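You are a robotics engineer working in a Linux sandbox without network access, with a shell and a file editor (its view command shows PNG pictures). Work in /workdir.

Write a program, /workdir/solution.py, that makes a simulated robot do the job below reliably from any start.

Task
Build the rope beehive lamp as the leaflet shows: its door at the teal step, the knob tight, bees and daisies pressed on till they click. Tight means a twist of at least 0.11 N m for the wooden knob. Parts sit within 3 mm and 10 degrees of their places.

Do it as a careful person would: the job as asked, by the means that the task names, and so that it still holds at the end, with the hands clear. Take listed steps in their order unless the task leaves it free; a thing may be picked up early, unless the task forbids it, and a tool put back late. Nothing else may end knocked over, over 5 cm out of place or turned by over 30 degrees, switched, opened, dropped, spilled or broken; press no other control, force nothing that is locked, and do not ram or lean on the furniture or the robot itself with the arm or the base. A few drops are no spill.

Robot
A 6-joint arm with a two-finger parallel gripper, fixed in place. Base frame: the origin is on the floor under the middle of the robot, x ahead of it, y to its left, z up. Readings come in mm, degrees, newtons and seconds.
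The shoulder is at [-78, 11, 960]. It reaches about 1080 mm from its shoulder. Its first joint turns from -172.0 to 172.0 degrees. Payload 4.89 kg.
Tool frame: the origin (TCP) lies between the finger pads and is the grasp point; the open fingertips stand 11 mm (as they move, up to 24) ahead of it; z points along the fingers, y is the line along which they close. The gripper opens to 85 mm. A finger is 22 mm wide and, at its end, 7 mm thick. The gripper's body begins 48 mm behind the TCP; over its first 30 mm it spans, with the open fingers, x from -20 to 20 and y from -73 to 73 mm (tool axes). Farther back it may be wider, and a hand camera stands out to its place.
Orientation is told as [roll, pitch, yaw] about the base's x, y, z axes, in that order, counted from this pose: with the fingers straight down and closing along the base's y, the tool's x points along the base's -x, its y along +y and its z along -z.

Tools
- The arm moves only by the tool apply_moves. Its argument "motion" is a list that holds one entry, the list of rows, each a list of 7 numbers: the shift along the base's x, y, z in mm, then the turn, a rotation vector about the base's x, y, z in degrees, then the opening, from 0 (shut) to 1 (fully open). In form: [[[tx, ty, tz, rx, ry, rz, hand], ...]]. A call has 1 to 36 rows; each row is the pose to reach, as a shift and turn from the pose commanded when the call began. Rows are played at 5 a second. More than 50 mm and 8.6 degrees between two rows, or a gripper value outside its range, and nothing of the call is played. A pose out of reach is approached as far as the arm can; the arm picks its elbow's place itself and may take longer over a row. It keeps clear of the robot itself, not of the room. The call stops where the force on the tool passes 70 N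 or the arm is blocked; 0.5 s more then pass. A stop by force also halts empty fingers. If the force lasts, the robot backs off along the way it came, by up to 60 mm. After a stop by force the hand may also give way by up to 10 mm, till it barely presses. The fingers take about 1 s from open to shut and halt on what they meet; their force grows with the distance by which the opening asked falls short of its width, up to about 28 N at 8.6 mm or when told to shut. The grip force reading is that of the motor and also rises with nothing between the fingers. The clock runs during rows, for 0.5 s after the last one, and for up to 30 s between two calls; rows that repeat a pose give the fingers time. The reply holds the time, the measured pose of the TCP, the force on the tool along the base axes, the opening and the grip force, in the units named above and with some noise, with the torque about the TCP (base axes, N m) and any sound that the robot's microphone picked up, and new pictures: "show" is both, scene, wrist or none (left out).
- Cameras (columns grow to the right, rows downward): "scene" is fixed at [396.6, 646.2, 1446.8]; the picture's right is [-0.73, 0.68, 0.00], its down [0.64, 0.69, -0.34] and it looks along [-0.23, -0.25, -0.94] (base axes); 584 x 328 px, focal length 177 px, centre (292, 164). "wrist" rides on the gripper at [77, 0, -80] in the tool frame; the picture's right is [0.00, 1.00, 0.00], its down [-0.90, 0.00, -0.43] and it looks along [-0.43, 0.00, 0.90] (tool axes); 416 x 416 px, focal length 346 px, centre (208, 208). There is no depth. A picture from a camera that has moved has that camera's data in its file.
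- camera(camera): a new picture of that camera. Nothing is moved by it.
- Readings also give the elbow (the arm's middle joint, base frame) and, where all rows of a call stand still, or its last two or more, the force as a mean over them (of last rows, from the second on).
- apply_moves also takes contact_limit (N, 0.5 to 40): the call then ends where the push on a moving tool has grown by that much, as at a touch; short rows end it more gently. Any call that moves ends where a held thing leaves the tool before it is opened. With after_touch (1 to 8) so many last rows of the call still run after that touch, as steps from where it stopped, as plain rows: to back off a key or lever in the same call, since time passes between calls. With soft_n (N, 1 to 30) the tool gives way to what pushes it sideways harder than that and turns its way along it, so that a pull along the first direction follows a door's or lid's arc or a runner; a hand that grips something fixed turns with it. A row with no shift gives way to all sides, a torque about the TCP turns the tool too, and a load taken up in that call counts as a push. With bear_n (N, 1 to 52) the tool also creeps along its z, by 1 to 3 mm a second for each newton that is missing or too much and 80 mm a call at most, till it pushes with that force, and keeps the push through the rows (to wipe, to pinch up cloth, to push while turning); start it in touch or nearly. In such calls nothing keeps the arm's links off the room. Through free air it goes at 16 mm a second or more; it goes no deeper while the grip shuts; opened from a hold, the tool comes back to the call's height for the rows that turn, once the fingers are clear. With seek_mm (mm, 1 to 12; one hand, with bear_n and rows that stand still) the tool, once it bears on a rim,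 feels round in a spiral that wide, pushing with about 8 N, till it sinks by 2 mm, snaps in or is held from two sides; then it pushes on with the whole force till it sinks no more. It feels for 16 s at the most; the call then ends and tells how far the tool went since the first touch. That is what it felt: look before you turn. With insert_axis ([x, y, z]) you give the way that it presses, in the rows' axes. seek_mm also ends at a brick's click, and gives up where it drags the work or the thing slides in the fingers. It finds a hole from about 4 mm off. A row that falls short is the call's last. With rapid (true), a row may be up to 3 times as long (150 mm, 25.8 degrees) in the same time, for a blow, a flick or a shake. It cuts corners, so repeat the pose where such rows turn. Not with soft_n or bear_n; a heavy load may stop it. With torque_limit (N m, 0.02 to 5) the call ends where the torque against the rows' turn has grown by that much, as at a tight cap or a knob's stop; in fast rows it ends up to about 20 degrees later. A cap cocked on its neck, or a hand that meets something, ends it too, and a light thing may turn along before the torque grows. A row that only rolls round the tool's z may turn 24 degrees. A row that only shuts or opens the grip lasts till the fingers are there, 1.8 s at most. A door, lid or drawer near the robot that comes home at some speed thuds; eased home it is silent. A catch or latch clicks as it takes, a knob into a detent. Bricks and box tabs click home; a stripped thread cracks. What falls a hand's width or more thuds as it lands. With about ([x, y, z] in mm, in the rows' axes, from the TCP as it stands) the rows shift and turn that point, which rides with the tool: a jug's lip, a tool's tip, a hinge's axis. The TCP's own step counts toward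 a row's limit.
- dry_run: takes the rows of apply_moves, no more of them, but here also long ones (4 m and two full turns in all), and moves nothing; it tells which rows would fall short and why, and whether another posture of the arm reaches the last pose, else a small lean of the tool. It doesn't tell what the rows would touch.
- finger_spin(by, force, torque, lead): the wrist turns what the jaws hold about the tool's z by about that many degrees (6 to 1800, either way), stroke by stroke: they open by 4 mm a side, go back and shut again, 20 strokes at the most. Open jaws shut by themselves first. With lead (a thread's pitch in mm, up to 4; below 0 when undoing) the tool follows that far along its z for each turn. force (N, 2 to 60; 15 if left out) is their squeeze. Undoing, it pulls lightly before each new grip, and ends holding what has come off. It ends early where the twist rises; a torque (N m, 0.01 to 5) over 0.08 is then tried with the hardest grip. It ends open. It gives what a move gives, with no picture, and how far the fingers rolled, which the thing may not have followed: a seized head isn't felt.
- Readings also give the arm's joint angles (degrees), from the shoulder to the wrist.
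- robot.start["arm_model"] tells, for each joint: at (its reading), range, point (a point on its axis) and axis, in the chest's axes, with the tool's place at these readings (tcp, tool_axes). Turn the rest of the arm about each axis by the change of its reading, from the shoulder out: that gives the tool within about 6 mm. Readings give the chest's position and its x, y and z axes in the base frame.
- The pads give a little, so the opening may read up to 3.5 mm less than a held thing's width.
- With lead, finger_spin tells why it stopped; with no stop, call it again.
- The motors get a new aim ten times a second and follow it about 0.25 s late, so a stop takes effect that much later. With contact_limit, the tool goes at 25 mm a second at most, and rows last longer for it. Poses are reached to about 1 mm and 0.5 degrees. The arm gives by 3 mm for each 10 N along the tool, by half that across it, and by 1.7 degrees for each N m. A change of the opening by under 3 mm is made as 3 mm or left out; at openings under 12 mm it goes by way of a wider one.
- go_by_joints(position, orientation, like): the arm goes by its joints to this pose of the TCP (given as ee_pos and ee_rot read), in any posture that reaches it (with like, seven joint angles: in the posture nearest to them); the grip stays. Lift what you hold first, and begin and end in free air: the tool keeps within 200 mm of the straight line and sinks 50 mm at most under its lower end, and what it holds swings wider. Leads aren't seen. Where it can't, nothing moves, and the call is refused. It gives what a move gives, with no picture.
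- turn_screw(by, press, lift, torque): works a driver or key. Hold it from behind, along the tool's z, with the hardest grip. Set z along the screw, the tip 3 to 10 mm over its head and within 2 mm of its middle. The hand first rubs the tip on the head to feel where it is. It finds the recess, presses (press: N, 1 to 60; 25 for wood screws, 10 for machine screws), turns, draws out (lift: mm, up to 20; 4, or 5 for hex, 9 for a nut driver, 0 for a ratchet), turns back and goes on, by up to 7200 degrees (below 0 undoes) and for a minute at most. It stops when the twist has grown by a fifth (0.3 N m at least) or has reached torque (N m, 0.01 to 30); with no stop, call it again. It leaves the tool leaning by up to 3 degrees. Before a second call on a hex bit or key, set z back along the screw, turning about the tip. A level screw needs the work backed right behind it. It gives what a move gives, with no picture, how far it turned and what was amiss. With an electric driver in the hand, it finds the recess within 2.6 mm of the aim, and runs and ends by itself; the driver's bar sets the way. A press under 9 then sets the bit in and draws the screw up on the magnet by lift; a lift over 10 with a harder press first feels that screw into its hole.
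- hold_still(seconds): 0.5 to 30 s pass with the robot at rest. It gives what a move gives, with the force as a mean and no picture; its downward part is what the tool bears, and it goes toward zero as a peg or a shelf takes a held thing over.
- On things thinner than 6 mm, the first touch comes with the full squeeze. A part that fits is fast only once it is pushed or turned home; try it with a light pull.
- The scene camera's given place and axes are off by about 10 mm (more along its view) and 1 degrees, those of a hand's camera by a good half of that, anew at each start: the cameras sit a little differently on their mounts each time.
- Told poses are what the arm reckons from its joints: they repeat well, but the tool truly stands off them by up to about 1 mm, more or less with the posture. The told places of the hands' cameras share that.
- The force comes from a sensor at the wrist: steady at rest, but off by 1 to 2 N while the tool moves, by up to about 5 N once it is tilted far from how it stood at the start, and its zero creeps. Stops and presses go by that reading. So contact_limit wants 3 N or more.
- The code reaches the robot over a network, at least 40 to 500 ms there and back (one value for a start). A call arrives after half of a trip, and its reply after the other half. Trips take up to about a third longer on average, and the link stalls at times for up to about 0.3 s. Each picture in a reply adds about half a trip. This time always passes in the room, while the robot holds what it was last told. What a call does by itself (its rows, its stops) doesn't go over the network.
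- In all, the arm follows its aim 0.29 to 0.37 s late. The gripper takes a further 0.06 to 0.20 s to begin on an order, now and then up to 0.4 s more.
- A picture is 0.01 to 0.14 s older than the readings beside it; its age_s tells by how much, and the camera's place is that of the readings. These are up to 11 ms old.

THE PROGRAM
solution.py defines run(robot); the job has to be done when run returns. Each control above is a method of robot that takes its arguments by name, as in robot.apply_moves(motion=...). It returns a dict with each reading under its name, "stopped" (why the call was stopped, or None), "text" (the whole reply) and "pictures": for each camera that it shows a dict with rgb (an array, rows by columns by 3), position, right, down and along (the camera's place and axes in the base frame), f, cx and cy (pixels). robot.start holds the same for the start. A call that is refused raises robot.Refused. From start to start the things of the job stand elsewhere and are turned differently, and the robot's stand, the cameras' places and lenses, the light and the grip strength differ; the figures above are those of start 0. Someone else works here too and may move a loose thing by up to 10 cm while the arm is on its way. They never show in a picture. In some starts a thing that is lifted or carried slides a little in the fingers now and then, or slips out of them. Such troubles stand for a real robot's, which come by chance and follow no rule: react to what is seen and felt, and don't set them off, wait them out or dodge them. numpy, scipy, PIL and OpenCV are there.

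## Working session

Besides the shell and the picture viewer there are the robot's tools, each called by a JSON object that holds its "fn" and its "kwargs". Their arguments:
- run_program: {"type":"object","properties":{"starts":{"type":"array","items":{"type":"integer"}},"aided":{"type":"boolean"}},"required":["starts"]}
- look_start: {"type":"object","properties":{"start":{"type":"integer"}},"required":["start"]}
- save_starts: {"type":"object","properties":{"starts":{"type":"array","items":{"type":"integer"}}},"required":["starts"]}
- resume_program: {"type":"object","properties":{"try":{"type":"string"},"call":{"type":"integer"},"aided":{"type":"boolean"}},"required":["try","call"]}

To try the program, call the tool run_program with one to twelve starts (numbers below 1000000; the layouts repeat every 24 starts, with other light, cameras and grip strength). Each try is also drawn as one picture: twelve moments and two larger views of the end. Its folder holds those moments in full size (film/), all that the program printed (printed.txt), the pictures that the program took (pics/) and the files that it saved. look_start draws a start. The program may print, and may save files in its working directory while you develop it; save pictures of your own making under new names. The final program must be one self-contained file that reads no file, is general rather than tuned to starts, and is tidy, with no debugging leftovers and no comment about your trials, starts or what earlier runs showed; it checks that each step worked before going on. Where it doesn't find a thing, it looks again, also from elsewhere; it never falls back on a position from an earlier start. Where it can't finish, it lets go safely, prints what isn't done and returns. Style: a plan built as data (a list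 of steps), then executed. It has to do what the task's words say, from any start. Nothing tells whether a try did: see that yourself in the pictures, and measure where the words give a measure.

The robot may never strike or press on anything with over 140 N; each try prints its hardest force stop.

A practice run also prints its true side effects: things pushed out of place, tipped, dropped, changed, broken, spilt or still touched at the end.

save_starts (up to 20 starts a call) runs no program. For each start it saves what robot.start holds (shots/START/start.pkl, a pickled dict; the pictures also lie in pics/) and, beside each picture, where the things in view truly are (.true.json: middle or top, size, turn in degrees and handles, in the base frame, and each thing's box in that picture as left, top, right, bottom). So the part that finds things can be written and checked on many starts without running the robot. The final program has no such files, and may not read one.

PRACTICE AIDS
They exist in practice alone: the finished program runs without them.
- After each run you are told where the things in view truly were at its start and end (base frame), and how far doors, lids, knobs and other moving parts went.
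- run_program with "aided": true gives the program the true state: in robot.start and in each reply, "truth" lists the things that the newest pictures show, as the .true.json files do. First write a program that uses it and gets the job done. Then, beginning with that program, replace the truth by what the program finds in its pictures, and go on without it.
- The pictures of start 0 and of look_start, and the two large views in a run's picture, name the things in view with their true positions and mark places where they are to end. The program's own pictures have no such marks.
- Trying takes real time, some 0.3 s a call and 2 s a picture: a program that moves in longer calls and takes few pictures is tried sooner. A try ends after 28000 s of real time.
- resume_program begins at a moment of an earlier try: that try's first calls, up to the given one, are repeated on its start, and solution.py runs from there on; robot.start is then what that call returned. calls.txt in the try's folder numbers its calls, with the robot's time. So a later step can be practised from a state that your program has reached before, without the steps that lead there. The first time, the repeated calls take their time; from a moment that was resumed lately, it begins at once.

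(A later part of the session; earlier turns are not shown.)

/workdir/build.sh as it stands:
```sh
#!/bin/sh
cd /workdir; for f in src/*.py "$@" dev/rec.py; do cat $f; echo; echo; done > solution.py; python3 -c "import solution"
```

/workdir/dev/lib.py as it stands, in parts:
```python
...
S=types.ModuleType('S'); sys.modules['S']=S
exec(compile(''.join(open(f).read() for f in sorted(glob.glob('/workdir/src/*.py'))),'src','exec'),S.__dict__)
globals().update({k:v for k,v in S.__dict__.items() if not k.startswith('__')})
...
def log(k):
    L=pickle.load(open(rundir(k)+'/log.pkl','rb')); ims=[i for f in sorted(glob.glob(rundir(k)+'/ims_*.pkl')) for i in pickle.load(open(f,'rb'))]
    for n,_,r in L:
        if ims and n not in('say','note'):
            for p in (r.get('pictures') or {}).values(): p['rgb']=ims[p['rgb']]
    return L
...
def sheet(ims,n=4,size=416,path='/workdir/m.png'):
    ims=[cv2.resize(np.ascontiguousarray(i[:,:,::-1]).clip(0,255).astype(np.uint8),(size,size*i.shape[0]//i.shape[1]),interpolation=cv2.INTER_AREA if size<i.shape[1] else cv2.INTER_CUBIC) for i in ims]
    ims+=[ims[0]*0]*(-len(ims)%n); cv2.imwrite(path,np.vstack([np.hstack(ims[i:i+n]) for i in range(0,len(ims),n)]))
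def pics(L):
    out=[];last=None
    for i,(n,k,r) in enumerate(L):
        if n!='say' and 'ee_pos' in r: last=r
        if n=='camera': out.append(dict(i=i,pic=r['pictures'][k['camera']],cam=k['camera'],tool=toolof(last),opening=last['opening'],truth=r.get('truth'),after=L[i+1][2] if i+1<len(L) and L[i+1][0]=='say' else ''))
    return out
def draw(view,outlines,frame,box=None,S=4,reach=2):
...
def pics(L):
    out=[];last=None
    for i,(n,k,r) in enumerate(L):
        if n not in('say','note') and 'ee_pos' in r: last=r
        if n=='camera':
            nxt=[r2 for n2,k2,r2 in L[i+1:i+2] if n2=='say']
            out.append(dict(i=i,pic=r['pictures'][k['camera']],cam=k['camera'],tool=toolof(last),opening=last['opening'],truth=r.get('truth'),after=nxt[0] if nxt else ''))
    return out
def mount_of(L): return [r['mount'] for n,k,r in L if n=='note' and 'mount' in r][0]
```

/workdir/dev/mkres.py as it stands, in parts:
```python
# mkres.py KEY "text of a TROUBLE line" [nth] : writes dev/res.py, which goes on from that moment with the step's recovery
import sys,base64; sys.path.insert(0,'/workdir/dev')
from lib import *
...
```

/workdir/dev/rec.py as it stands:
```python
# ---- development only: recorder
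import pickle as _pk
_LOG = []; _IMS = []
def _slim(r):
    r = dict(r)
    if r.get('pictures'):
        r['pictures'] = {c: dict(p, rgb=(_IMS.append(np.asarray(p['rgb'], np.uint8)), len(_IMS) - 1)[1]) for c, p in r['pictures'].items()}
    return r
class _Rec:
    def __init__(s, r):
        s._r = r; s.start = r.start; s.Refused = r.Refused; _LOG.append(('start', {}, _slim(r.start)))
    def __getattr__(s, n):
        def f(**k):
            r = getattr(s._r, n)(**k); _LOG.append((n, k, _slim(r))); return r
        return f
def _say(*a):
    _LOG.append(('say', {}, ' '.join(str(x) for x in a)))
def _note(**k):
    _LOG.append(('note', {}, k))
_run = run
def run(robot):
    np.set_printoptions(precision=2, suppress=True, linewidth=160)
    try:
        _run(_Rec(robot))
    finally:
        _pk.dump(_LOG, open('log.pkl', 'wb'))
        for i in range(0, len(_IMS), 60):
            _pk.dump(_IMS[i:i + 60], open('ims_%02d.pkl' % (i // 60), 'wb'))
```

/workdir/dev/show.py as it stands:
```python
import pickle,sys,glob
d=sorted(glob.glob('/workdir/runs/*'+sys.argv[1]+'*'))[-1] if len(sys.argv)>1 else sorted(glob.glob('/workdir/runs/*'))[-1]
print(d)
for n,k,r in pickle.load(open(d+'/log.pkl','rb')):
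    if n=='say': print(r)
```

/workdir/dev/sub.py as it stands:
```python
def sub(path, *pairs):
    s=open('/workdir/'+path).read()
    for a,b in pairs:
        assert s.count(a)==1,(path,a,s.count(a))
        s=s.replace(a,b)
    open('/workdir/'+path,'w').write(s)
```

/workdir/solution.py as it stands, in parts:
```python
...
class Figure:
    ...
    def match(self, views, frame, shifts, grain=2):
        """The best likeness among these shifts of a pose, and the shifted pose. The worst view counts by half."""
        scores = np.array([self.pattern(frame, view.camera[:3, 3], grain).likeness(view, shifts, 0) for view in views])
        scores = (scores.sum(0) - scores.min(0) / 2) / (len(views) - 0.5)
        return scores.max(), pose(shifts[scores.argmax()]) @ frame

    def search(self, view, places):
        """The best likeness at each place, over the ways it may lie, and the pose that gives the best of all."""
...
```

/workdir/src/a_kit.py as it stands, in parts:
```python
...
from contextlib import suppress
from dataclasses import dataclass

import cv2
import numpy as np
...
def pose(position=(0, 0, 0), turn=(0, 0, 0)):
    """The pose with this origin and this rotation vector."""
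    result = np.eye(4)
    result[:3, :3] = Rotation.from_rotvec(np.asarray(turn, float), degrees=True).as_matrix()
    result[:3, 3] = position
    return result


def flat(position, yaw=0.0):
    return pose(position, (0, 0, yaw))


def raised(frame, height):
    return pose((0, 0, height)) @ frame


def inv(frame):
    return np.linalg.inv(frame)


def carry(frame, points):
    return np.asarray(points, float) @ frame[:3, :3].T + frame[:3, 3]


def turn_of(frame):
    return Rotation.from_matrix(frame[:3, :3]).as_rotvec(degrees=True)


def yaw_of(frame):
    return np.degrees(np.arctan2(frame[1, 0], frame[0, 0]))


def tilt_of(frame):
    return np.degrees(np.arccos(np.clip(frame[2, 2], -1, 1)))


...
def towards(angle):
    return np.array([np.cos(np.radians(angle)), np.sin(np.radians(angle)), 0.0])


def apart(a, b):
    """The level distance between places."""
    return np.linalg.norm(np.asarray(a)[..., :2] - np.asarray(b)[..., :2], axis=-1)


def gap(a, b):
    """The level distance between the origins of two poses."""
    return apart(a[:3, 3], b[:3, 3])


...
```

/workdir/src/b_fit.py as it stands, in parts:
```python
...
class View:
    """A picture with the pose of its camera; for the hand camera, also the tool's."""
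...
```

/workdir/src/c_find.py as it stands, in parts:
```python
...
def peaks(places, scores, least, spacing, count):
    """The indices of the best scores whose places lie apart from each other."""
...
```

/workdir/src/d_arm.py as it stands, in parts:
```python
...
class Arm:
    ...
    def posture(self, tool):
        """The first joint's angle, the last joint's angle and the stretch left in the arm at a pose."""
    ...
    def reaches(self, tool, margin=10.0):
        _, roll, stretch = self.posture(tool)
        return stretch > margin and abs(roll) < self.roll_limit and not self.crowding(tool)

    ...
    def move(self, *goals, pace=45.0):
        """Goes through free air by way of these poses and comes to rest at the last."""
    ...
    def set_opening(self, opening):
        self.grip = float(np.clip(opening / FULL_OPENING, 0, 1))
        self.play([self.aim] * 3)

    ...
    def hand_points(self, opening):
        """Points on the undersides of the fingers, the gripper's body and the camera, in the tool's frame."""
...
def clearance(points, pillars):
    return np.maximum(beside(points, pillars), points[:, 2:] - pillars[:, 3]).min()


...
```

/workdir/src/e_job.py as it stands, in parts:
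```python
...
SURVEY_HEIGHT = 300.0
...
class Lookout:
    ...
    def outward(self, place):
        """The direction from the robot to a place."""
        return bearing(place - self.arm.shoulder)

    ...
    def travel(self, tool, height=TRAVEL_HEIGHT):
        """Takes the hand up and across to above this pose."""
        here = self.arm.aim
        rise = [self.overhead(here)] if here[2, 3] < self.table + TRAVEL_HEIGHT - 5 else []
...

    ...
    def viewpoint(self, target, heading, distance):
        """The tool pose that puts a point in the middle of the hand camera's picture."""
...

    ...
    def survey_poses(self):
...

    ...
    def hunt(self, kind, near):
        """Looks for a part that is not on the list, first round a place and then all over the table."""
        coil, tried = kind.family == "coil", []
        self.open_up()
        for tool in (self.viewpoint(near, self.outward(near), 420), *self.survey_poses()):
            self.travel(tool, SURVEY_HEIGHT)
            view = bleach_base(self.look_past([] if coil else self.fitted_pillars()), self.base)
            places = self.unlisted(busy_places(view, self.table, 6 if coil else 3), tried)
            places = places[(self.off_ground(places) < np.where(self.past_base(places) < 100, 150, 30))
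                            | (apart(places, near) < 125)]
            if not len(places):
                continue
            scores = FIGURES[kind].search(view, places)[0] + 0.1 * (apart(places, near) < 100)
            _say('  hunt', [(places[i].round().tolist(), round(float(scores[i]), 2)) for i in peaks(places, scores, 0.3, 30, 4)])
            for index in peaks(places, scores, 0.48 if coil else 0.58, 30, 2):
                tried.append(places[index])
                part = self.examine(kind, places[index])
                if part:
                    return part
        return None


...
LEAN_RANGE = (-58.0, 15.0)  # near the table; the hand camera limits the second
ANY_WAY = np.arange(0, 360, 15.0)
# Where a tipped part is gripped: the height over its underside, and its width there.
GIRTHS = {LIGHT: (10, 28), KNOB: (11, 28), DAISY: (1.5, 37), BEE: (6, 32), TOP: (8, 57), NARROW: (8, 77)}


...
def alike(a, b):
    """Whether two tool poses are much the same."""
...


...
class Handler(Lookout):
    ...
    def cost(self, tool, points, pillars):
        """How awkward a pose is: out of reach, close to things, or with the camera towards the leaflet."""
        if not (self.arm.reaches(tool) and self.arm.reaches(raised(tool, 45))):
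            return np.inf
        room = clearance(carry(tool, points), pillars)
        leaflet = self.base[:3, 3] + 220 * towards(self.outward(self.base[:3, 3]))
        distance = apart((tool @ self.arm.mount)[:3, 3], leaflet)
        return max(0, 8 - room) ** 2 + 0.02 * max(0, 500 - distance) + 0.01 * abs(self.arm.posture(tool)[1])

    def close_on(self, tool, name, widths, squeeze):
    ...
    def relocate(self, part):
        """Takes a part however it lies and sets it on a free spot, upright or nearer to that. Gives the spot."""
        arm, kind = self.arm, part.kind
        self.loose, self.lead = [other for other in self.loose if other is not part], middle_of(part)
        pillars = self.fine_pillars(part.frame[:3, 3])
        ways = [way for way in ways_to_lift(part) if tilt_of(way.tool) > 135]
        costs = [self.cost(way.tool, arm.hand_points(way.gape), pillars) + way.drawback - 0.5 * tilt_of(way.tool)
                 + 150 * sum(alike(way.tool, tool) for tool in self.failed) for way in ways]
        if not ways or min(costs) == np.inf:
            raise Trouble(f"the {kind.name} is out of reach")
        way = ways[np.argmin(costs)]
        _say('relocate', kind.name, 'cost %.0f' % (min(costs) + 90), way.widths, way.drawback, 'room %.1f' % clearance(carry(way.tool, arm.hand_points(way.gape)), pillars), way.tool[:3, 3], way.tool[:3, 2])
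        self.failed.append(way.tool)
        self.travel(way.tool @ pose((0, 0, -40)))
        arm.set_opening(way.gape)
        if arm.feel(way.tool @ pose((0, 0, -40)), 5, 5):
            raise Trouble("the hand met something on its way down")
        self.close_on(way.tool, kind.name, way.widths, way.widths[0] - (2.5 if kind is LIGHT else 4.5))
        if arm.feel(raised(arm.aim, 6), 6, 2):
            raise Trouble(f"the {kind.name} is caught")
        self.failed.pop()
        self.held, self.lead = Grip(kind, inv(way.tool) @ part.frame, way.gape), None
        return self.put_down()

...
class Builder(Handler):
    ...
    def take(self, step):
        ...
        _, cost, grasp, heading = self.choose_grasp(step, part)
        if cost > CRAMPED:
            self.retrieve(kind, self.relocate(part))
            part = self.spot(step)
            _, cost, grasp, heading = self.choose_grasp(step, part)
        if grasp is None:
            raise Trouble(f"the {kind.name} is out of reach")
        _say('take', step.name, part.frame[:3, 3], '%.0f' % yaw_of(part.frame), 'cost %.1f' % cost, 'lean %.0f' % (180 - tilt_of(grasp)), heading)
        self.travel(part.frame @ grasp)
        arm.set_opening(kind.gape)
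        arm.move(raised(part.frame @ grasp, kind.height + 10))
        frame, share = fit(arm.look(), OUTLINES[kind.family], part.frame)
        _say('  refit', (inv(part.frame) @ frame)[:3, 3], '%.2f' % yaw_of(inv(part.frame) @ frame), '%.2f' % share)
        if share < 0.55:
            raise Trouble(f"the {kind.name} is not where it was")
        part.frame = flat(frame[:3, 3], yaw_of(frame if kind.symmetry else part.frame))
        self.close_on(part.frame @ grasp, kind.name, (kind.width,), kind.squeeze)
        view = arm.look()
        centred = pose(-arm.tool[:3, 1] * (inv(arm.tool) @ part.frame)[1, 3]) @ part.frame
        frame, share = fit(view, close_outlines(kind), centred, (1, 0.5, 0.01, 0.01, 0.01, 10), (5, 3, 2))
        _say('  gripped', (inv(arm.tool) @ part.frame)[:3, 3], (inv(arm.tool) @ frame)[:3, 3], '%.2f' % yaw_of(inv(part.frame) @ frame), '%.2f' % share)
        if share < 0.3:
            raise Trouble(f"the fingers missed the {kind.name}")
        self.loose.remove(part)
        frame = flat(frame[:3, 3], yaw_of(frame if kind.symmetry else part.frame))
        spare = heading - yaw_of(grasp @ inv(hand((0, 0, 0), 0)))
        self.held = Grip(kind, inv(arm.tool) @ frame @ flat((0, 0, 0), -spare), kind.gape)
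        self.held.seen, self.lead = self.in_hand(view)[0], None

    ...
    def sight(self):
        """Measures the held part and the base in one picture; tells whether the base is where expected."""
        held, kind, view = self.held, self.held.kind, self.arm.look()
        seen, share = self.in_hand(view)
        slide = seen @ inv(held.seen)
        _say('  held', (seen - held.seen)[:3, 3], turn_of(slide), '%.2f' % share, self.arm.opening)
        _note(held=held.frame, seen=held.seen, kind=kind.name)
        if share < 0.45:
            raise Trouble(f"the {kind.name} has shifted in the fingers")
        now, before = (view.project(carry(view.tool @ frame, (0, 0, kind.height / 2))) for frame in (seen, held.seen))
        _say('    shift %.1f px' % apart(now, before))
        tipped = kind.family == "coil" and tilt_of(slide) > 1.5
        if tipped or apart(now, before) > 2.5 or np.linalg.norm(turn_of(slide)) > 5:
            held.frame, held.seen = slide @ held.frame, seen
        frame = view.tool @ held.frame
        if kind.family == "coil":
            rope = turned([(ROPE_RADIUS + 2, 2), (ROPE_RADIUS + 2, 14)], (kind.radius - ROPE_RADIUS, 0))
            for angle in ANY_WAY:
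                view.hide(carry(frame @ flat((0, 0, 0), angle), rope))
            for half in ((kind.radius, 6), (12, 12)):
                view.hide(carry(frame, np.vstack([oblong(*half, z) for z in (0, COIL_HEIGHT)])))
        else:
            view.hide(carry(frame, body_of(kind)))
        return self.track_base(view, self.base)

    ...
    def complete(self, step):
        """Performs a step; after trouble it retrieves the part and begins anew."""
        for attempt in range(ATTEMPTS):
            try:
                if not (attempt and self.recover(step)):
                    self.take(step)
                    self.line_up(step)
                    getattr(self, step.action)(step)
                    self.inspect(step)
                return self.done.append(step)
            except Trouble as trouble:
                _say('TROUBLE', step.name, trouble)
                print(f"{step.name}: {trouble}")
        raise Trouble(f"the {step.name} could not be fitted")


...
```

```bash
cd /workdir; cat dev/sub.py; cat dev/mkres.py; cat dev/keep.py dev/x6.py; cp -r src src_v2; python3 - <<'E'
import sys; sys.path.insert(0,'/workdir/dev')
from sub import sub
sub('/workdir/src/e_job.py',
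("""ANY_WAY = np.arange(0, 360, 15.0)
""","""ANY_WAY = np.arange(0, 360, 15.0)
# The room kept for the leaflet behind the base: a frame in the middle of its leaning face, and half its width.
LEAFLET, LEAFLET_HALF = pose((0, 224, 101), (54, 0, 0)), 210.0
"""),
('''        """How awkward a pose is: out of reach, close to things, or with the camera towards the leaflet."""
        if not (self.arm.reaches(tool) and self.arm.reaches(raised(tool, 45))):
            return np.inf
        room = clearance(carry(tool, points), pillars)
        leaflet = self.base[:3, 3] + 220 * towards(self.outward(self.base[:3, 3]))
        distance = apart((tool @ self.arm.mount)[:3, 3], leaflet)
        return max(0, 8 - room) ** 2 + 0.02 * max(0, 500 - distance) + 0.01 * abs(self.arm.posture(tool)[1])
''','''        """How awkward a pose is: out of reach, close to things or the leaflet, or like a grasp that has failed."""
        if not (self.arm.reaches(tool) and self.arm.reaches(raised(tool, 45))):
            return np.inf
        leaflet = self.base @ LEAFLET
        across, _, before = carry(inv(leaflet) @ tool, points).T
        rooms = clearance(carry(tool, points), pillars), max(np.maximum(abs(across) - LEAFLET_HALF, before).min(), -3)
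        return (sum(max(0, 8 - room) ** 2 for room in rooms) + 0.02 * max(0, 500 - gap(tool @ self.arm.mount, leaflet))
                + 0.01 * abs(self.arm.posture(tool)[1]) + 150 * sum(alike(tool, other) for other in self.failed))
'''),
("""        costs = [self.cost(way.tool, arm.hand_points(way.gape), pillars) + way.drawback - 0.5 * tilt_of(way.tool)
                 + 150 * sum(alike(way.tool, tool) for tool in self.failed) for way in ways]
""","""        costs = [self.cost(way.tool, arm.hand_points(way.gape), pillars) + way.drawback - 0.5 * tilt_of(way.tool)
                 for way in ways]
"""),
("""        self.travel(part.frame @ grasp)
        arm.set_opening(kind.gape)
        arm.move(raised(part.frame @ grasp, kind.height + 10))
""","""        self.failed.append(part.frame @ grasp)
        self.travel(part.frame @ grasp)
        arm.set_opening(kind.gape)
        arm.move(raised(part.frame @ grasp, kind.height + 10))
"""),
("""        self.loose.remove(part)
        frame = flat(""","""        self.failed.pop()
        self.loose.remove(part)
        frame = flat("""),
("""        tipped = kind.family == "coil" and tilt_of(slide) > 1.5
        if tipped or apart(now, before) > 2.5 or np.linalg.norm(turn_of(slide)) > 5:
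""","""        tipped = tilt_of(slide) > (1.5 if kind.family == "coil" else 10)
        if tipped or apart(now, before) > 2.5 or abs(yaw_of(slide)) > 5:
"""),
("""        for tool in (self.viewpoint(near, self.outward(near), 420), *self.survey_poses()):
            self.travel(tool, SURVEY_HEIGHT)
""","""        tools = [self.viewpoint(near, self.outward(near), 420), *self.survey_poses()]
        for least, tool in [(least, tool) for least in ((0.48, 0.38) if coil else (0.58, 0.45)) for tool in tools]:
            self.travel(tool, SURVEY_HEIGHT)
"""),
("peaks(places, scores, 0.48 if coil else 0.58, 30, 2)","peaks(places, scores, least, 30, 2)"),
)
E
grep -n "self.failed" src/e_job.py
```

```text
def sub(path, *pairs):
    s=open('/workdir/'+path).read()
    for a,b in pairs:
        assert s.count(a)==1,(path,a,s.count(a))
        s=s.replace(a,b)
    open('/workdir/'+path,'w').write(s)
# mkres.py KEY "text of a TROUBLE line" [nth] : writes dev/res.py, which goes on from that moment with the step's recovery
import sys,base64; sys.path.insert(0,'/workdir/dev')
from lib import *
L=pickle.load(open(rundir(sys.argv[1])+'/log.pkl','rb'))
at=[i for i,(n,k,r) in enumerate(L) if n=='say' and sys.argv[2] in r][int(sys.argv[3]) if len(sys.argv)>3 else 0]
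calls=[x for x in L[1:at] if x[0] not in('say','note')]
note=lambda key,pick=-1:[r[key] for n,k,r in L[:at] if n=='note' and key in r][pick]
index=[j for j,s in enumerate(PLAN) if s.name in L[at][2]][0]
start={k:v for k,v in L[0][2].items() if k!='truth'}; start['pictures']={'wrist':{k:v for k,v in start['pictures']['wrist'].items() if k!='rgb'}}
last=[r for n,k,r in calls if 'ee_pos' in r][-1]
st=dict(start=start,mount=note('mount'),table=note('table'),base=note('base'),index=index,last={k:v for k,v in last.items() if k not in('pictures','truth')},ground=note('ground') if any(n=='note' and 'ground' in r for n,k,r in L) else None,
        places=[t['centre'] for n,k,r in L[:60] if n=='camera' for t in r.get('truth') or [] if t['name'] in KINDS])
open('/workdir/dev/res.py','w').write('''import pickle, base64
_ST = pickle.loads(base64.b64decode(%r))
def run(robot):
    robot.start = _ST['start']; b = Builder(robot); b.arm.note(_ST['last']); b.arm.aim = b.arm.tool; b.arm.grip = b.arm.opening / 85
    b.arm.mount, b.table, b.base, b.done = _ST['mount'], _ST['table'], _ST['base'], PLAN[:_ST['index']]
    b.ground = _ST['ground'] if _ST['ground'] is not None else ConvexHull(np.array(_ST['places'] + list(carry(b.base, circle(108))))[:, :2]).equations
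    _note(mount=b.arm.mount, table=b.table, base=b.base, ground=b.ground)
    first = [True]; take = b.take
    def take2(step):
        if first: first.pop(); raise Trouble('resumed')
        take(step)
    b.take = take2
    try:
        for step in PLAN[_ST['index']:][:_STEPS]: b.complete(step)
        b.travel(next(b.survey_poses()), SURVEY_HEIGHT)
    except Trouble as t: print('GAVE UP', t)
_STEPS = %s
'''%(base64.b64encode(pickle.dumps(st)).decode(),sys.argv[4] if len(sys.argv)>4 else 1))
print('call',len(calls),'t',last['t'],L[at][2])
_plain_run = run
# drill of the recovery: the hand itself lets a part go somewhere on its normal way, then the normal recovery has to deal with it
def _truth(kind, robot):
    r = robot.camera(camera='scene')
    return [(np.array(t['centre']), t.get('tilt')) for t in r.get('truth', []) if t['name'].split()[-1] == kind.name.split()[-1] and (kind.family != 'coil' or t['name'].split()[0] == kind.name.split()[0])]
def _spoil(self, step, how):
    arm = self.arm
    _say('SPOIL', step.name, how)
    def shift_to(to): self.carry_to(pose(to - (arm.aim @ self.held.frame)[:3, 3]) @ arm.aim)
    if how[0] == "tip":
        true = self.held.frame
        if step.kind is BEE:
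            self.put_down(); part = self.spot(step)
            g = min((part.frame @ hand((0, 0, 8), h, 15) @ pose((0, 0, 3.5 - tip_reach(32))) for h in (90, 270)), key=lambda g: self.cost(g, arm.hand_points(44), self.pillars(part)))
            self.travel(g); arm.set_opening(44); arm.move(g @ pose((0, 0, -35))); self.close_on(g, 'bee', (32,), 28)
            self.loose.remove(part); true = inv(g) @ part.frame; self.held = Grip(BEE, true, 44)
        mid = carry(true, FIGURES[step.kind].middle)
        self.held.frame = pose(mid, (0, -110, 0)) @ pose(-mid) @ true
        if righting_lean(self.held.frame) > 0: self.held.frame = pose(mid, (0, 110, 0)) @ pose(-mid) @ true
        self.put_down()
    elif how[0] == "at":       # base frame: bearing, radius, height over what is below
        to = carry(self.base, how[2] * towards(how[1])); to[2] = self.table
        pts = np.vstack([arm.hand_points(arm.opening), carry(self.held.frame, body_of(self.held.kind))])
        g = pose(to - (arm.aim @ self.held.frame)[:3, 3]) @ arm.aim
        to[2] += max(lift_needed(carry(g, pts), self.pillars(), 4), 0) + how[3]
        shift_to(to); _say('   drop from', to); self.let_go()
    elif how[0] == "over":      # over the seat: offset and turn
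        _line_up(self, step); arm.move(self.over_seat(step, entry_of(step) + 12, how[1]) @ pose(turn=(0, 0, how[2]))); self.let_go()
    elif how[0] == "path":     # somewhere on the normal way to the seat
        move = arm.move
        def part_way(*goals, **k):
            arm.move = move; move(*goals[:max(1, int(round(how[1] * len(goals))))])
        arm.move = part_way
        self.carry_to(self.over_seat(step, entry_of(step) + 12)); arm.move(arm.aim @ pose(turn=how[2]))
        _say('   drop from', (inv(self.base) @ arm.aim @ self.held.frame)[:3, 3]); self.let_go()
    elif how[0] == "fall":
        shift_to((arm.aim @ self.held.frame)[:3, 3] + (0, 0, how[1])); arm.move(arm.aim @ pose(turn=how[2])); self.let_go()
    arm.dropped = True
    raise Trouble("spoiled on purpose")
_line_up = Builder.line_up
_todo = {}
def _line(self, step):
    if _todo.get(step.name):
        _spoil(self, step, _todo[step.name].pop(0))
    return _line_up(self, step)
Builder.line_up = _line
ATTEMPTS = 7
class _Done(Exception): pass
_take = Builder.take
def _take2(self, step):
    if _todo.get(step.name) == ["stop"]: raise _Done
    return _take(self, step)
Builder.take = _take2
def run(robot):
    b = Builder(robot)
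    b.take_stock([step.kind for step in PLAN])
    skip, plans = _DRILLS[int(b.base[1, 3] > 300)]
    _todo.update({PLAN[i].name: list(v) for i, v in plans.items()})
    for i, step in enumerate(PLAN):
        if i in skip: continue
        try: b.complete(step)
        except _Done: print(step.name, 'retrieved', [p.frame[:3, 3] for p in b.loose if p.kind is step.kind])
        except Trouble as t:
            print('GAVE UP', t); return
_complete = Builder.complete
386:        self.failed = []        # grasps that did not work
493:                 + 150 * sum(alike(way.tool, tool) for tool in self.failed) for way in ways]
498:        self.failed.append(way.tool)
506:        self.failed.pop()Traceback (most recent call last):
  File "<stdin>", line 3, in <module>
  File "/workdir/dev/sub.py", line 2, in sub
    s=open('/workdir/'+path).read()
      ~~~~^^^^^^^^^^^^^^^^^^
FileNotFoundError: [Errno 2] No such file or directory: '/workdir//workdir/src/e_job.py'
```

```bash
cd /workdir; python3 - <<'E'
import sys; sys.path.insert(0,'/workdir/dev')
from sub import sub
sub('src/e_job.py',
("""ANY_WAY = np.arange(0, 360, 15.0)
""","""ANY_WAY = np.arange(0, 360, 15.0)
# The room kept for the leaflet behind the base: a frame in the middle of its leaning face, and half its width.
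LEAFLET, LEAFLET_HALF = pose((0, 224, 101), (54, 0, 0)), 210.0
"""),
('''        """How awkward a pose is: out of reach, close to things, or with the camera towards the leaflet."""
        if not (self.arm.reaches(tool) and self.arm.reaches(raised(tool, 45))):
            return np.inf
        room = clearance(carry(tool, points), pillars)
        leaflet = self.base[:3, 3] + 220 * towards(self.outward(self.base[:3, 3]))
        distance = apart((tool @ self.arm.mount)[:3, 3], leaflet)
        return max(0, 8 - room) ** 2 + 0.02 * max(0, 500 - distance) + 0.01 * abs(self.arm.posture(tool)[1])
''','''        """How awkward a pose is: out of reach, close to things or the leaflet, or like a grasp that has failed."""
        if not (self.arm.reaches(tool) and self.arm.reaches(raised(tool, 45))):
            return np.inf
        leaflet = self.base @ LEAFLET
        across, _, before = carry(inv(leaflet) @ tool, points).T
        rooms = clearance(carry(tool, points), pillars), max(np.maximum(abs(across) - LEAFLET_HALF, before).min(), -3)
        return (sum(max(0, 8 - room) ** 2 for room in rooms) + 0.02 * max(0, 500 - gap(tool @ self.arm.mount, leaflet))
                + 0.01 * abs(self.arm.posture(tool)[1]) + 150 * sum(alike(tool, other) for other in self.failed))
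'''),
("""        costs = [self.cost(way.tool, arm.hand_points(way.gape), pillars) + way.drawback - 0.5 * tilt_of(way.tool)
                 + 150 * sum(alike(way.tool, tool) for tool in self.failed) for way in ways]
""","""        costs = [self.cost(way.tool, arm.hand_points(way.gape), pillars) + way.drawback - 0.5 * tilt_of(way.tool)
                 for way in ways]
"""),
("""        self.travel(part.frame @ grasp)
        arm.set_opening(kind.gape)
        arm.move(raised(part.frame @ grasp, kind.height + 10))
""","""        self.failed.append(part.frame @ grasp)
        self.travel(part.frame @ grasp)
        arm.set_opening(kind.gape)
        arm.move(raised(part.frame @ grasp, kind.height + 10))
"""),
("""        self.loose.remove(part)
        frame = flat(""","""        self.failed.pop()
        self.loose.remove(part)
        frame = flat("""),
("""        tipped = kind.family == "coil" and tilt_of(slide) > 1.5
        if tipped or apart(now, before) > 2.5 or np.linalg.norm(turn_of(slide)) > 5:
""","""        tipped = tilt_of(slide) > (1.5 if kind.family == "coil" else 10)
        if tipped or apart(now, before) > 2.5 or abs(yaw_of(slide)) > 5:
"""),
("""        for tool in (self.viewpoint(near, self.outward(near), 420), *self.survey_poses()):
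            self.travel(tool, SURVEY_HEIGHT)
""","""        tools = [self.viewpoint(near, self.outward(near), 420), *self.survey_poses()]
        for least, tool in product((0.48, 0.38) if coil else (0.58, 0.45), tools):
            self.travel(tool, SURVEY_HEIGHT)
"""),
("peaks(places, scores, 0.48 if coil else 0.58, 30, 2)","peaks(places, scores, least, 30, 2)"),
)
sub('src/a_kit.py',("from dataclasses import dataclass\n","from dataclasses import dataclass\nfrom itertools import product\n"))
E
python3 dev/mkres.py 032_start24 'TROUBLE bee on the tall stem spoiled' 0 1; ./build.sh dev/res.py
```

```text
call 499 t 1310.2 TROUBLE bee on the tall stem spoiled on purpose
```

{"fn": "resume_program", "kwargs": {"try": "032_start24", "call": 499, "aided": true}}

```text
start 24: the program ran to its end; ended at 2882 s after 560 calls; force stops 0; side effects: none; picture: runs/033_start24/film.png
truly, at the start (base frame, mm): wood slice base middle [433.0, 716.0, 815.0], turned -45.0 degrees; battery tea light middle [557.0, 525.0, 756.0], turned 34.0 degrees; battery tea light middle [54.0, 735.0, 756.0], turned 13.0 degrees; door rope coil middle [128.0, 819.0, 748.0], turned -36.0 degrees; door rope coil middle [626.0, 339.0, 748.0], turned -67.0 degrees; wide rope coil middle [218.0, 960.0, 748.0], turned -25.0 degrees; broad rope coil middle [797.0, 633.0, 748.0], turned 10.0 degrees; middle rope coil middle [305.0, 839.0, 748.0], turned -41.0 degrees; narrow rope coil middle [610.0, 624.0, 748.0], turned -35.0 degrees; top rope coil middle [220.0, 672.0, 748.0], turned 16.0 degrees; wooden knob middle [507.0, 590.0, 753.0], turned -125.0 degrees; resin bee middle [445.0, 531.0, 747.0], turned -146.0 degrees; resin bee middle [371.0, 558.0, 747.0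], turned -173.0 degrees; resin bee middle [522.0, 443.0, 747.0], turned -111.0 degrees; wooden daisy middle [283.0, 590.0, 747.0], turned 12.0 degrees; wooden daisy middle [462.0, 470.0, 747.0], turned -179.0 degrees
truly, at the end (base frame, mm): wood slice base middle [433.0, 716.0, 815.0], turned -45.0 degrees; door rope coil middle [434.0, 717.0, 795.0], turned -45.0 degrees; wide rope coil middle [433.0, 716.0, 811.0], turned 135.0 degrees; broad rope coil middle [433.0, 716.0, 826.0], turned 135.0 degrees; middle rope coil middle [433.0, 716.0, 842.0], turned 136.0 degrees; narrow rope coil middle [433.0, 716.0, 857.0], turned -44.0 degrees; top rope coil middle [433.0, 716.0, 873.0], turned -45.0 degrees; wooden knob middle [433.0, 716.0, 895.0], turned -155.0 degrees; resin bee middle [485.0, 646.0, 824.0], turned -45.0 degrees; resin bee middle [364.0, 768.0, 809.0], turned -45.0 degrees; wooden daisy middle [347.0, 706.0, 780.0], turned -80.0 degrees; wooden daisy middle [422.0, 630.0, 780.0], turned 171.0 degrees; leaflet middle [592.0, 874.0, 873.0], turned -45.0 degrees
bee on the tall stem: resumed
bee on the tall stem: no bee is to be seen
bee on the tall stem: no bee is to be seen
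bee on the tall stem: the fingers met something beside the bee
bee on the tall stem: no bee is to be seen
GAVE UP the bee on the tall stem could not be fitted
```

```bash
cd /workdir; python3 dev/show.py 033_start24 | grep -v "^  scan\|^  base\|refind\|confirm\|hunt" | cut -c1-170 | awk '/examine/ && !/\[5[01][0-9].* +(80|81)[0-9]/ {n++; next} {print}' | head -40; python3 - <<'E'
import sys; sys.path.insert(0,'/workdir/dev')
from lib import *
L=log('033_start24'); M=mount_of(L); ims=[]
for i,(n,k,r) in enumerate(L):
    if n=='say' and r.startswith('examine') and np.linalg.norm(np.array([float(x) for x in r.split('[')[1].split(']')[0].split()])[:2]-(508,809))<20:
        P=[p for p in pics(L) if p['i']<i][-3:]
        for p in P:
            v=View(p['pic'],p['tool'],M,p['opening']); ims.append(draw(v,[],flat((508,809,740))))
        if len(ims)>=6: break
sheet(ims,3,400)
E
```

```text
/workdir/runs/033_start24
TROUBLE bee on the tall stem resumed
  inspect [-0.55 -0.13 -0.52] [ 0.35 -0.52 -0.12] 0.22
examine bee [510.62 811.96 739.78] -> [508.68 807.   758.78] tilt 178 yaw 122 sunk -4.3 merit 0.61
examine bee [506.44 638.75 739.78] -> [483.39 635.42 815.13] tilt 83 yaw -21 sunk -36.6 merit 0.46
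examine bee [511.74 668.64 739.78] -> [490.98 634.39 818.06] tilt 81 yaw 11 sunk -41.0 merit 0.40
TROUBLE bee on the tall stem no bee is to be seen
  inspect [-0.23 -0.16 -1.88] [ 0.19 -0.08 -1.78] 0.26
examine bee [507.08 802.51 739.78] -> [508.99 806.56 759.58] tilt 177 yaw 120 sunk -4.8 merit 0.61
examine bee [508.66 641.67 739.78] -> [483.27 632.62 816.88] tilt 75 yaw -20 sunk -39.0 merit 0.45
examine bee [519.71 658.12 739.78] -> [484.63 647.39 815.82] tilt 3 yaw -49 sunk -49.0 merit 0.72
TROUBLE bee on the tall stem no bee is to be seen
  inspect [-0.86 -0.36  1.34] [ 0.29 -0.72 -0.67] 0.18
examine bee [513.29 810.86 739.78] -> [509.45 806.02 762.08] tilt 179 yaw 120 sunk -7.7 merit 0.60
examine bee [506.17 730.56 739.78] -> [469.79 800.65 768.69] tilt 13 yaw -53 sunk 98.2 merit 0.28
examine bee [527.17 760.56 739.78] -> [510.31 805.04 763.77] tilt 176 yaw 120 sunk -9.1 merit 0.63
relocate bee cost 299 (15, np.float64(32.4722185230197)) 130 room -0.1 [511.46 805.37 776.83] [ 0.18  0.1  -0.98]
  touch [  0.42   0.09 -19.21] [-0.3 -1.   1.3]
TROUBLE bee on the tall stem the fingers met something beside the bee
examine bee [512.2  808.97 739.78] -> [507.4  808.27 755.48] tilt 177 yaw 116 sunk -0.9 merit 0.62
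TROUBLE bee on the tall stem no bee is to be seen
```

View /workdir/m.png

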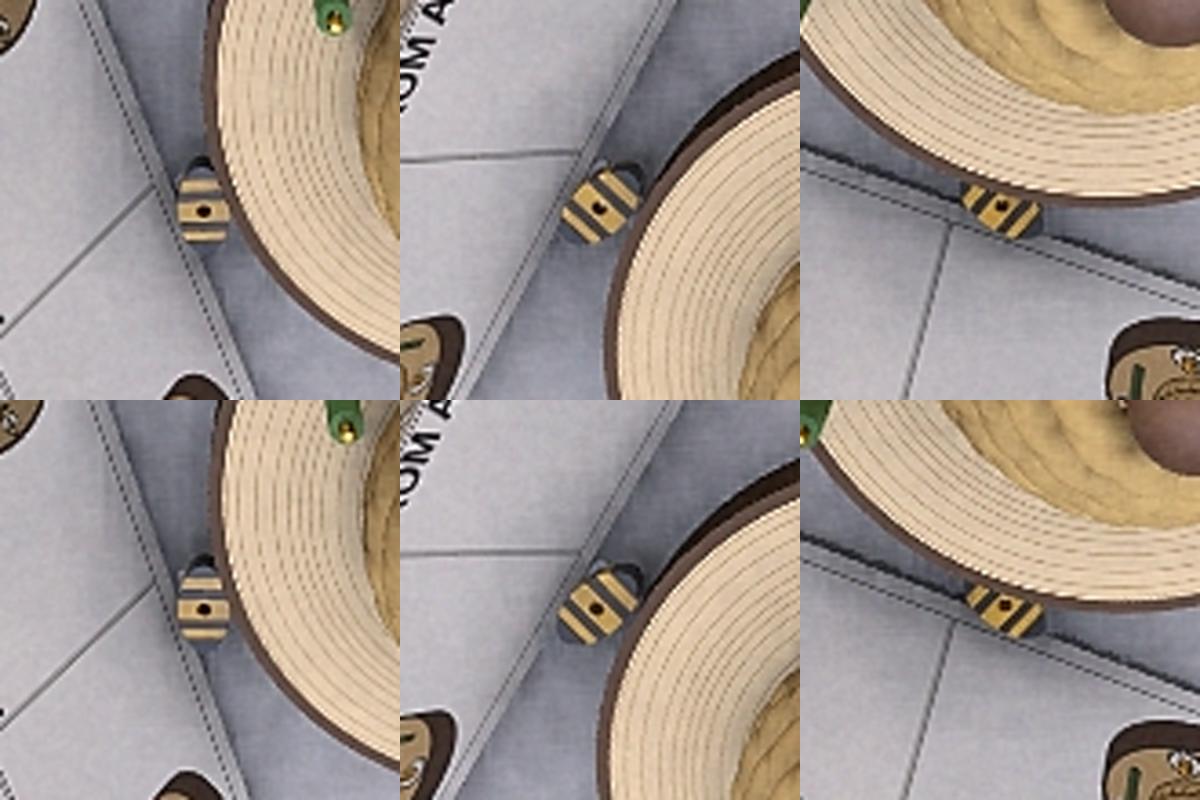

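```bash
cd /workdir; python3 dev/mkres.py 032_start26 'TROUBLE front tea light the fingers met' 0 1; ./build.sh dev/res.py
```

```text
call 166 t 378.5 TROUBLE front tea light the fingers met something beside the tea light
```

{"fn": "resume_program", "kwargs": {"try": "032_start26", "call": 166, "aided": true}}

```text
start 26: the program ran to its end; ended at 526 s after 59 calls; force stops 0; side effects: none; picture: runs/034_start26/film.png
truly, at the start (base frame, mm): wood slice base middle [663.0, 250.0, 815.0], turned -90.0 degrees; battery tea light middle [511.0, 252.0, 756.0], turned -9.0 degrees; battery tea light middle [454.0, 89.0, 756.0], turned 155.0 degrees; door rope coil middle [500.0, 573.0, 748.0], turned -91.0 degrees; door rope coil middle [517.0, -40.0, 748.0], turned -140.0 degrees; wide rope coil middle [683.0, 575.0, 748.0], turned -70.0 degrees; broad rope coil middle [776.0, -95.0, 748.0], turned -32.0 degrees; middle rope coil middle [687.0, 435.0, 748.0], turned -65.0 degrees; narrow rope coil middle [718.0, 60.0, 748.0], turned -74.0 degrees; top rope coil middle [510.0, 428.0, 748.0], turned 178.0 degrees; wooden knob middle [620.0, 82.0, 753.0], turned -75.0 degrees; resin bee middle [457.0, 331.0, 747.0], turned 0.0 degrees; resin bee middle [420.0, 164.0, 747.0], turned 62.0 degrees; resin bee middle [521.0, 98.0, 747.0], turned -32.0 degrees; wooden daisy middle [434.0, 440.0, 747.0], turned -49.0 degrees; wooden daisy middle [492.0, 161.0, 747.0], turned -122.0 degrees
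truly, at the end (base frame, mm): wood slice base middle [664.0, 251.0, 815.0], turned -90.0 degrees; battery tea light middle [633.0, 251.0, 783.0], turned 165.0 degrees; battery tea light middle [693.0, 251.0, 783.0], turned -45.0 degrees; door rope coil middle [500.0, 573.0, 748.0], turned -91.0 degrees; door rope coil middle [517.0, -40.0, 748.0], turned -140.0 degrees; wide rope coil middle [683.0, 575.0, 748.0], turned -70.0 degrees; broad rope coil middle [776.0, -95.0, 748.0], turned -32.0 degrees; middle rope coil middle [687.0, 435.0, 748.0], turned -65.0 degrees; narrow rope coil middle [718.0, 60.0, 748.0], turned -74.0 degrees; top rope coil middle [510.0, 428.0, 748.0], turned 178.0 degrees; wooden knob middle [620.0, 82.0, 753.0], turned -75.0 degrees; resin bee middle [457.0, 331.0, 747.0], turned 0.0 degrees; resin bee middle [420.0, 164.0, 747.0], turned 62.0 degrees; resin bee middle [521.0, 98.0, 747.0], turned -32.0 degrees; wooden daisy middle [434.0, 440.0, 747.0], turned -49.0 degrees; wooden daisy middle [492.0, 161.0, 747.0], turned -122.0 degrees
front tea light: resumed
```

```bash
cd /workdir; cat > dev/final.py <<'E'
# writes the clean solution.py from src/, and lints it
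import ast,glob,re,builtins
parts=[]
for f in sorted(glob.glob('/workdir/src/*.py')):
    parts.append('\n'.join(l.rstrip() for l in open(f).read().splitlines() if not re.match(r'\s*(_say\(|_note\(|_knob =)',l)).strip('\n'))
text='\n\n\n'.join(parts)+'\n'
text=re.sub(r'\n{4,}','\n\n\n',text)
assert not re.search(r'_say|_note|_knob|truth|open\(',text)
open('/workdir/solution.py','w').write(text)
tree=ast.parse(text)
for i,l in enumerate(text.splitlines(),1):
    if len(l)>120: print('long',i,len(l),l.strip()[:60])
loads={n.id for n in ast.walk(tree) if isinstance(n,ast.Name) and isinstance(n.ctx,ast.Load)}
attrs={n.attr for n in ast.walk(tree) if isinstance(n,ast.Attribute) and isinstance(n.ctx,ast.Load)}
for n in tree.body:
    names=[]
    if isinstance(n,ast.Assign): names=[m.id for t in n.targets for m in ast.walk(t) if isinstance(m,ast.Name)]
    if isinstance(n,(ast.FunctionDef,ast.ClassDef)): names=[n.name]
    if isinstance(n,(ast.Import,ast.ImportFrom)): names=[a.asname or a.name for a in n.names]
    for m in names:
        if m not in loads and m!='run': print('unused global',m)
    if isinstance(n,ast.ClassDef):
        for m in n.body:
            if isinstance(m,ast.FunctionDef) and m.name not in attrs and not m.name.startswith('__') and '"%s"'%m.name not in text: print('unused method',m.name)
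for n in ast.walk(tree):
    if isinstance(n,ast.Attribute) and isinstance(n.ctx,ast.Store) and n.attr not in attrs: print('unused attribute',n.attr)
    if isinstance(n,ast.FunctionDef):
        st={m.id for m in ast.walk(n) if isinstance(m,ast.Name) and isinstance(m.ctx,ast.Store)}|{a.arg for a in n.args.args}
        ld={m.id for m in ast.walk(n) if isinstance(m,ast.Name) and isinstance(m.ctx,ast.Load)}
        for m in st-ld-{'_','self'}: print('unused local',n.name,m)
print(len(text.splitlines()),'lines')
E
python3 - <<'E'
import sys; sys.path.insert(0,'/workdir/dev')
from sub import sub
sub('src/e_job.py',("""    except Trouble as trouble:
        print(f"Stopped""","""    except Exception as trouble:
        print(f"Stopped"""))
E
python3 dev/final.py; python3 -c "import solution"; grep -n "^# ---" -B3 solution.py | head -60
```

```text
unused attribute force
1715 lines
15-from scipy.spatial.transform import Rotation
16-
17-
18:# ---------------------------------------------------------------- the kit and the plan
--
83-    """Something did not go as planned."""
84-
85-
86:# ---------------------------------------------------------------- geometry
--
164-    return np.vstack([circle(radius, z, centre) for radius, z in profile])
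165-
166-
167:# ---------------------------------------------------------------- outlines of the parts
--
229-                for centre in PEGS]
230-
231-
232:# ---------------------------------------------------------------- pictures
--
398-    return mount @ pose(guess[:3], guess[3:6]), flat(guess[6:9], guess[9]), worst
399-
400-
401:# ---------------------------------------------------------------- finding things
--
559-    return best
560-
561-
562:# ---------------------------------------------------------------- finding a part that has fallen
--
708-FIGURES = {kind: Figure(kind) for kind in PATTERNS}
709-
710-
711:# ---------------------------------------------------------------- the arm
--
883-    return np.where(beside(points, pillars) < margin, pillars[:, 3] + margin - points[:, 2:], -np.inf).max()
884-
885-
886:# ---------------------------------------------------------------- knowing the table
--
1145-        return None
1146-
1147-
1148:# ---------------------------------------------------------------- handling parts
--
1395-        raise Trouble(f"the {kind.name} does not stand up")
1396-
1397-
1398:# ---------------------------------------------------------------- building the lamp
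```

```bash
cd /workdir; sed -i 's/|_knob =)/|_knob =|self\\.force =)/' dev/final.py; python3 dev/final.py; python3 -c "import solution"
```

```text
1714 lines
```

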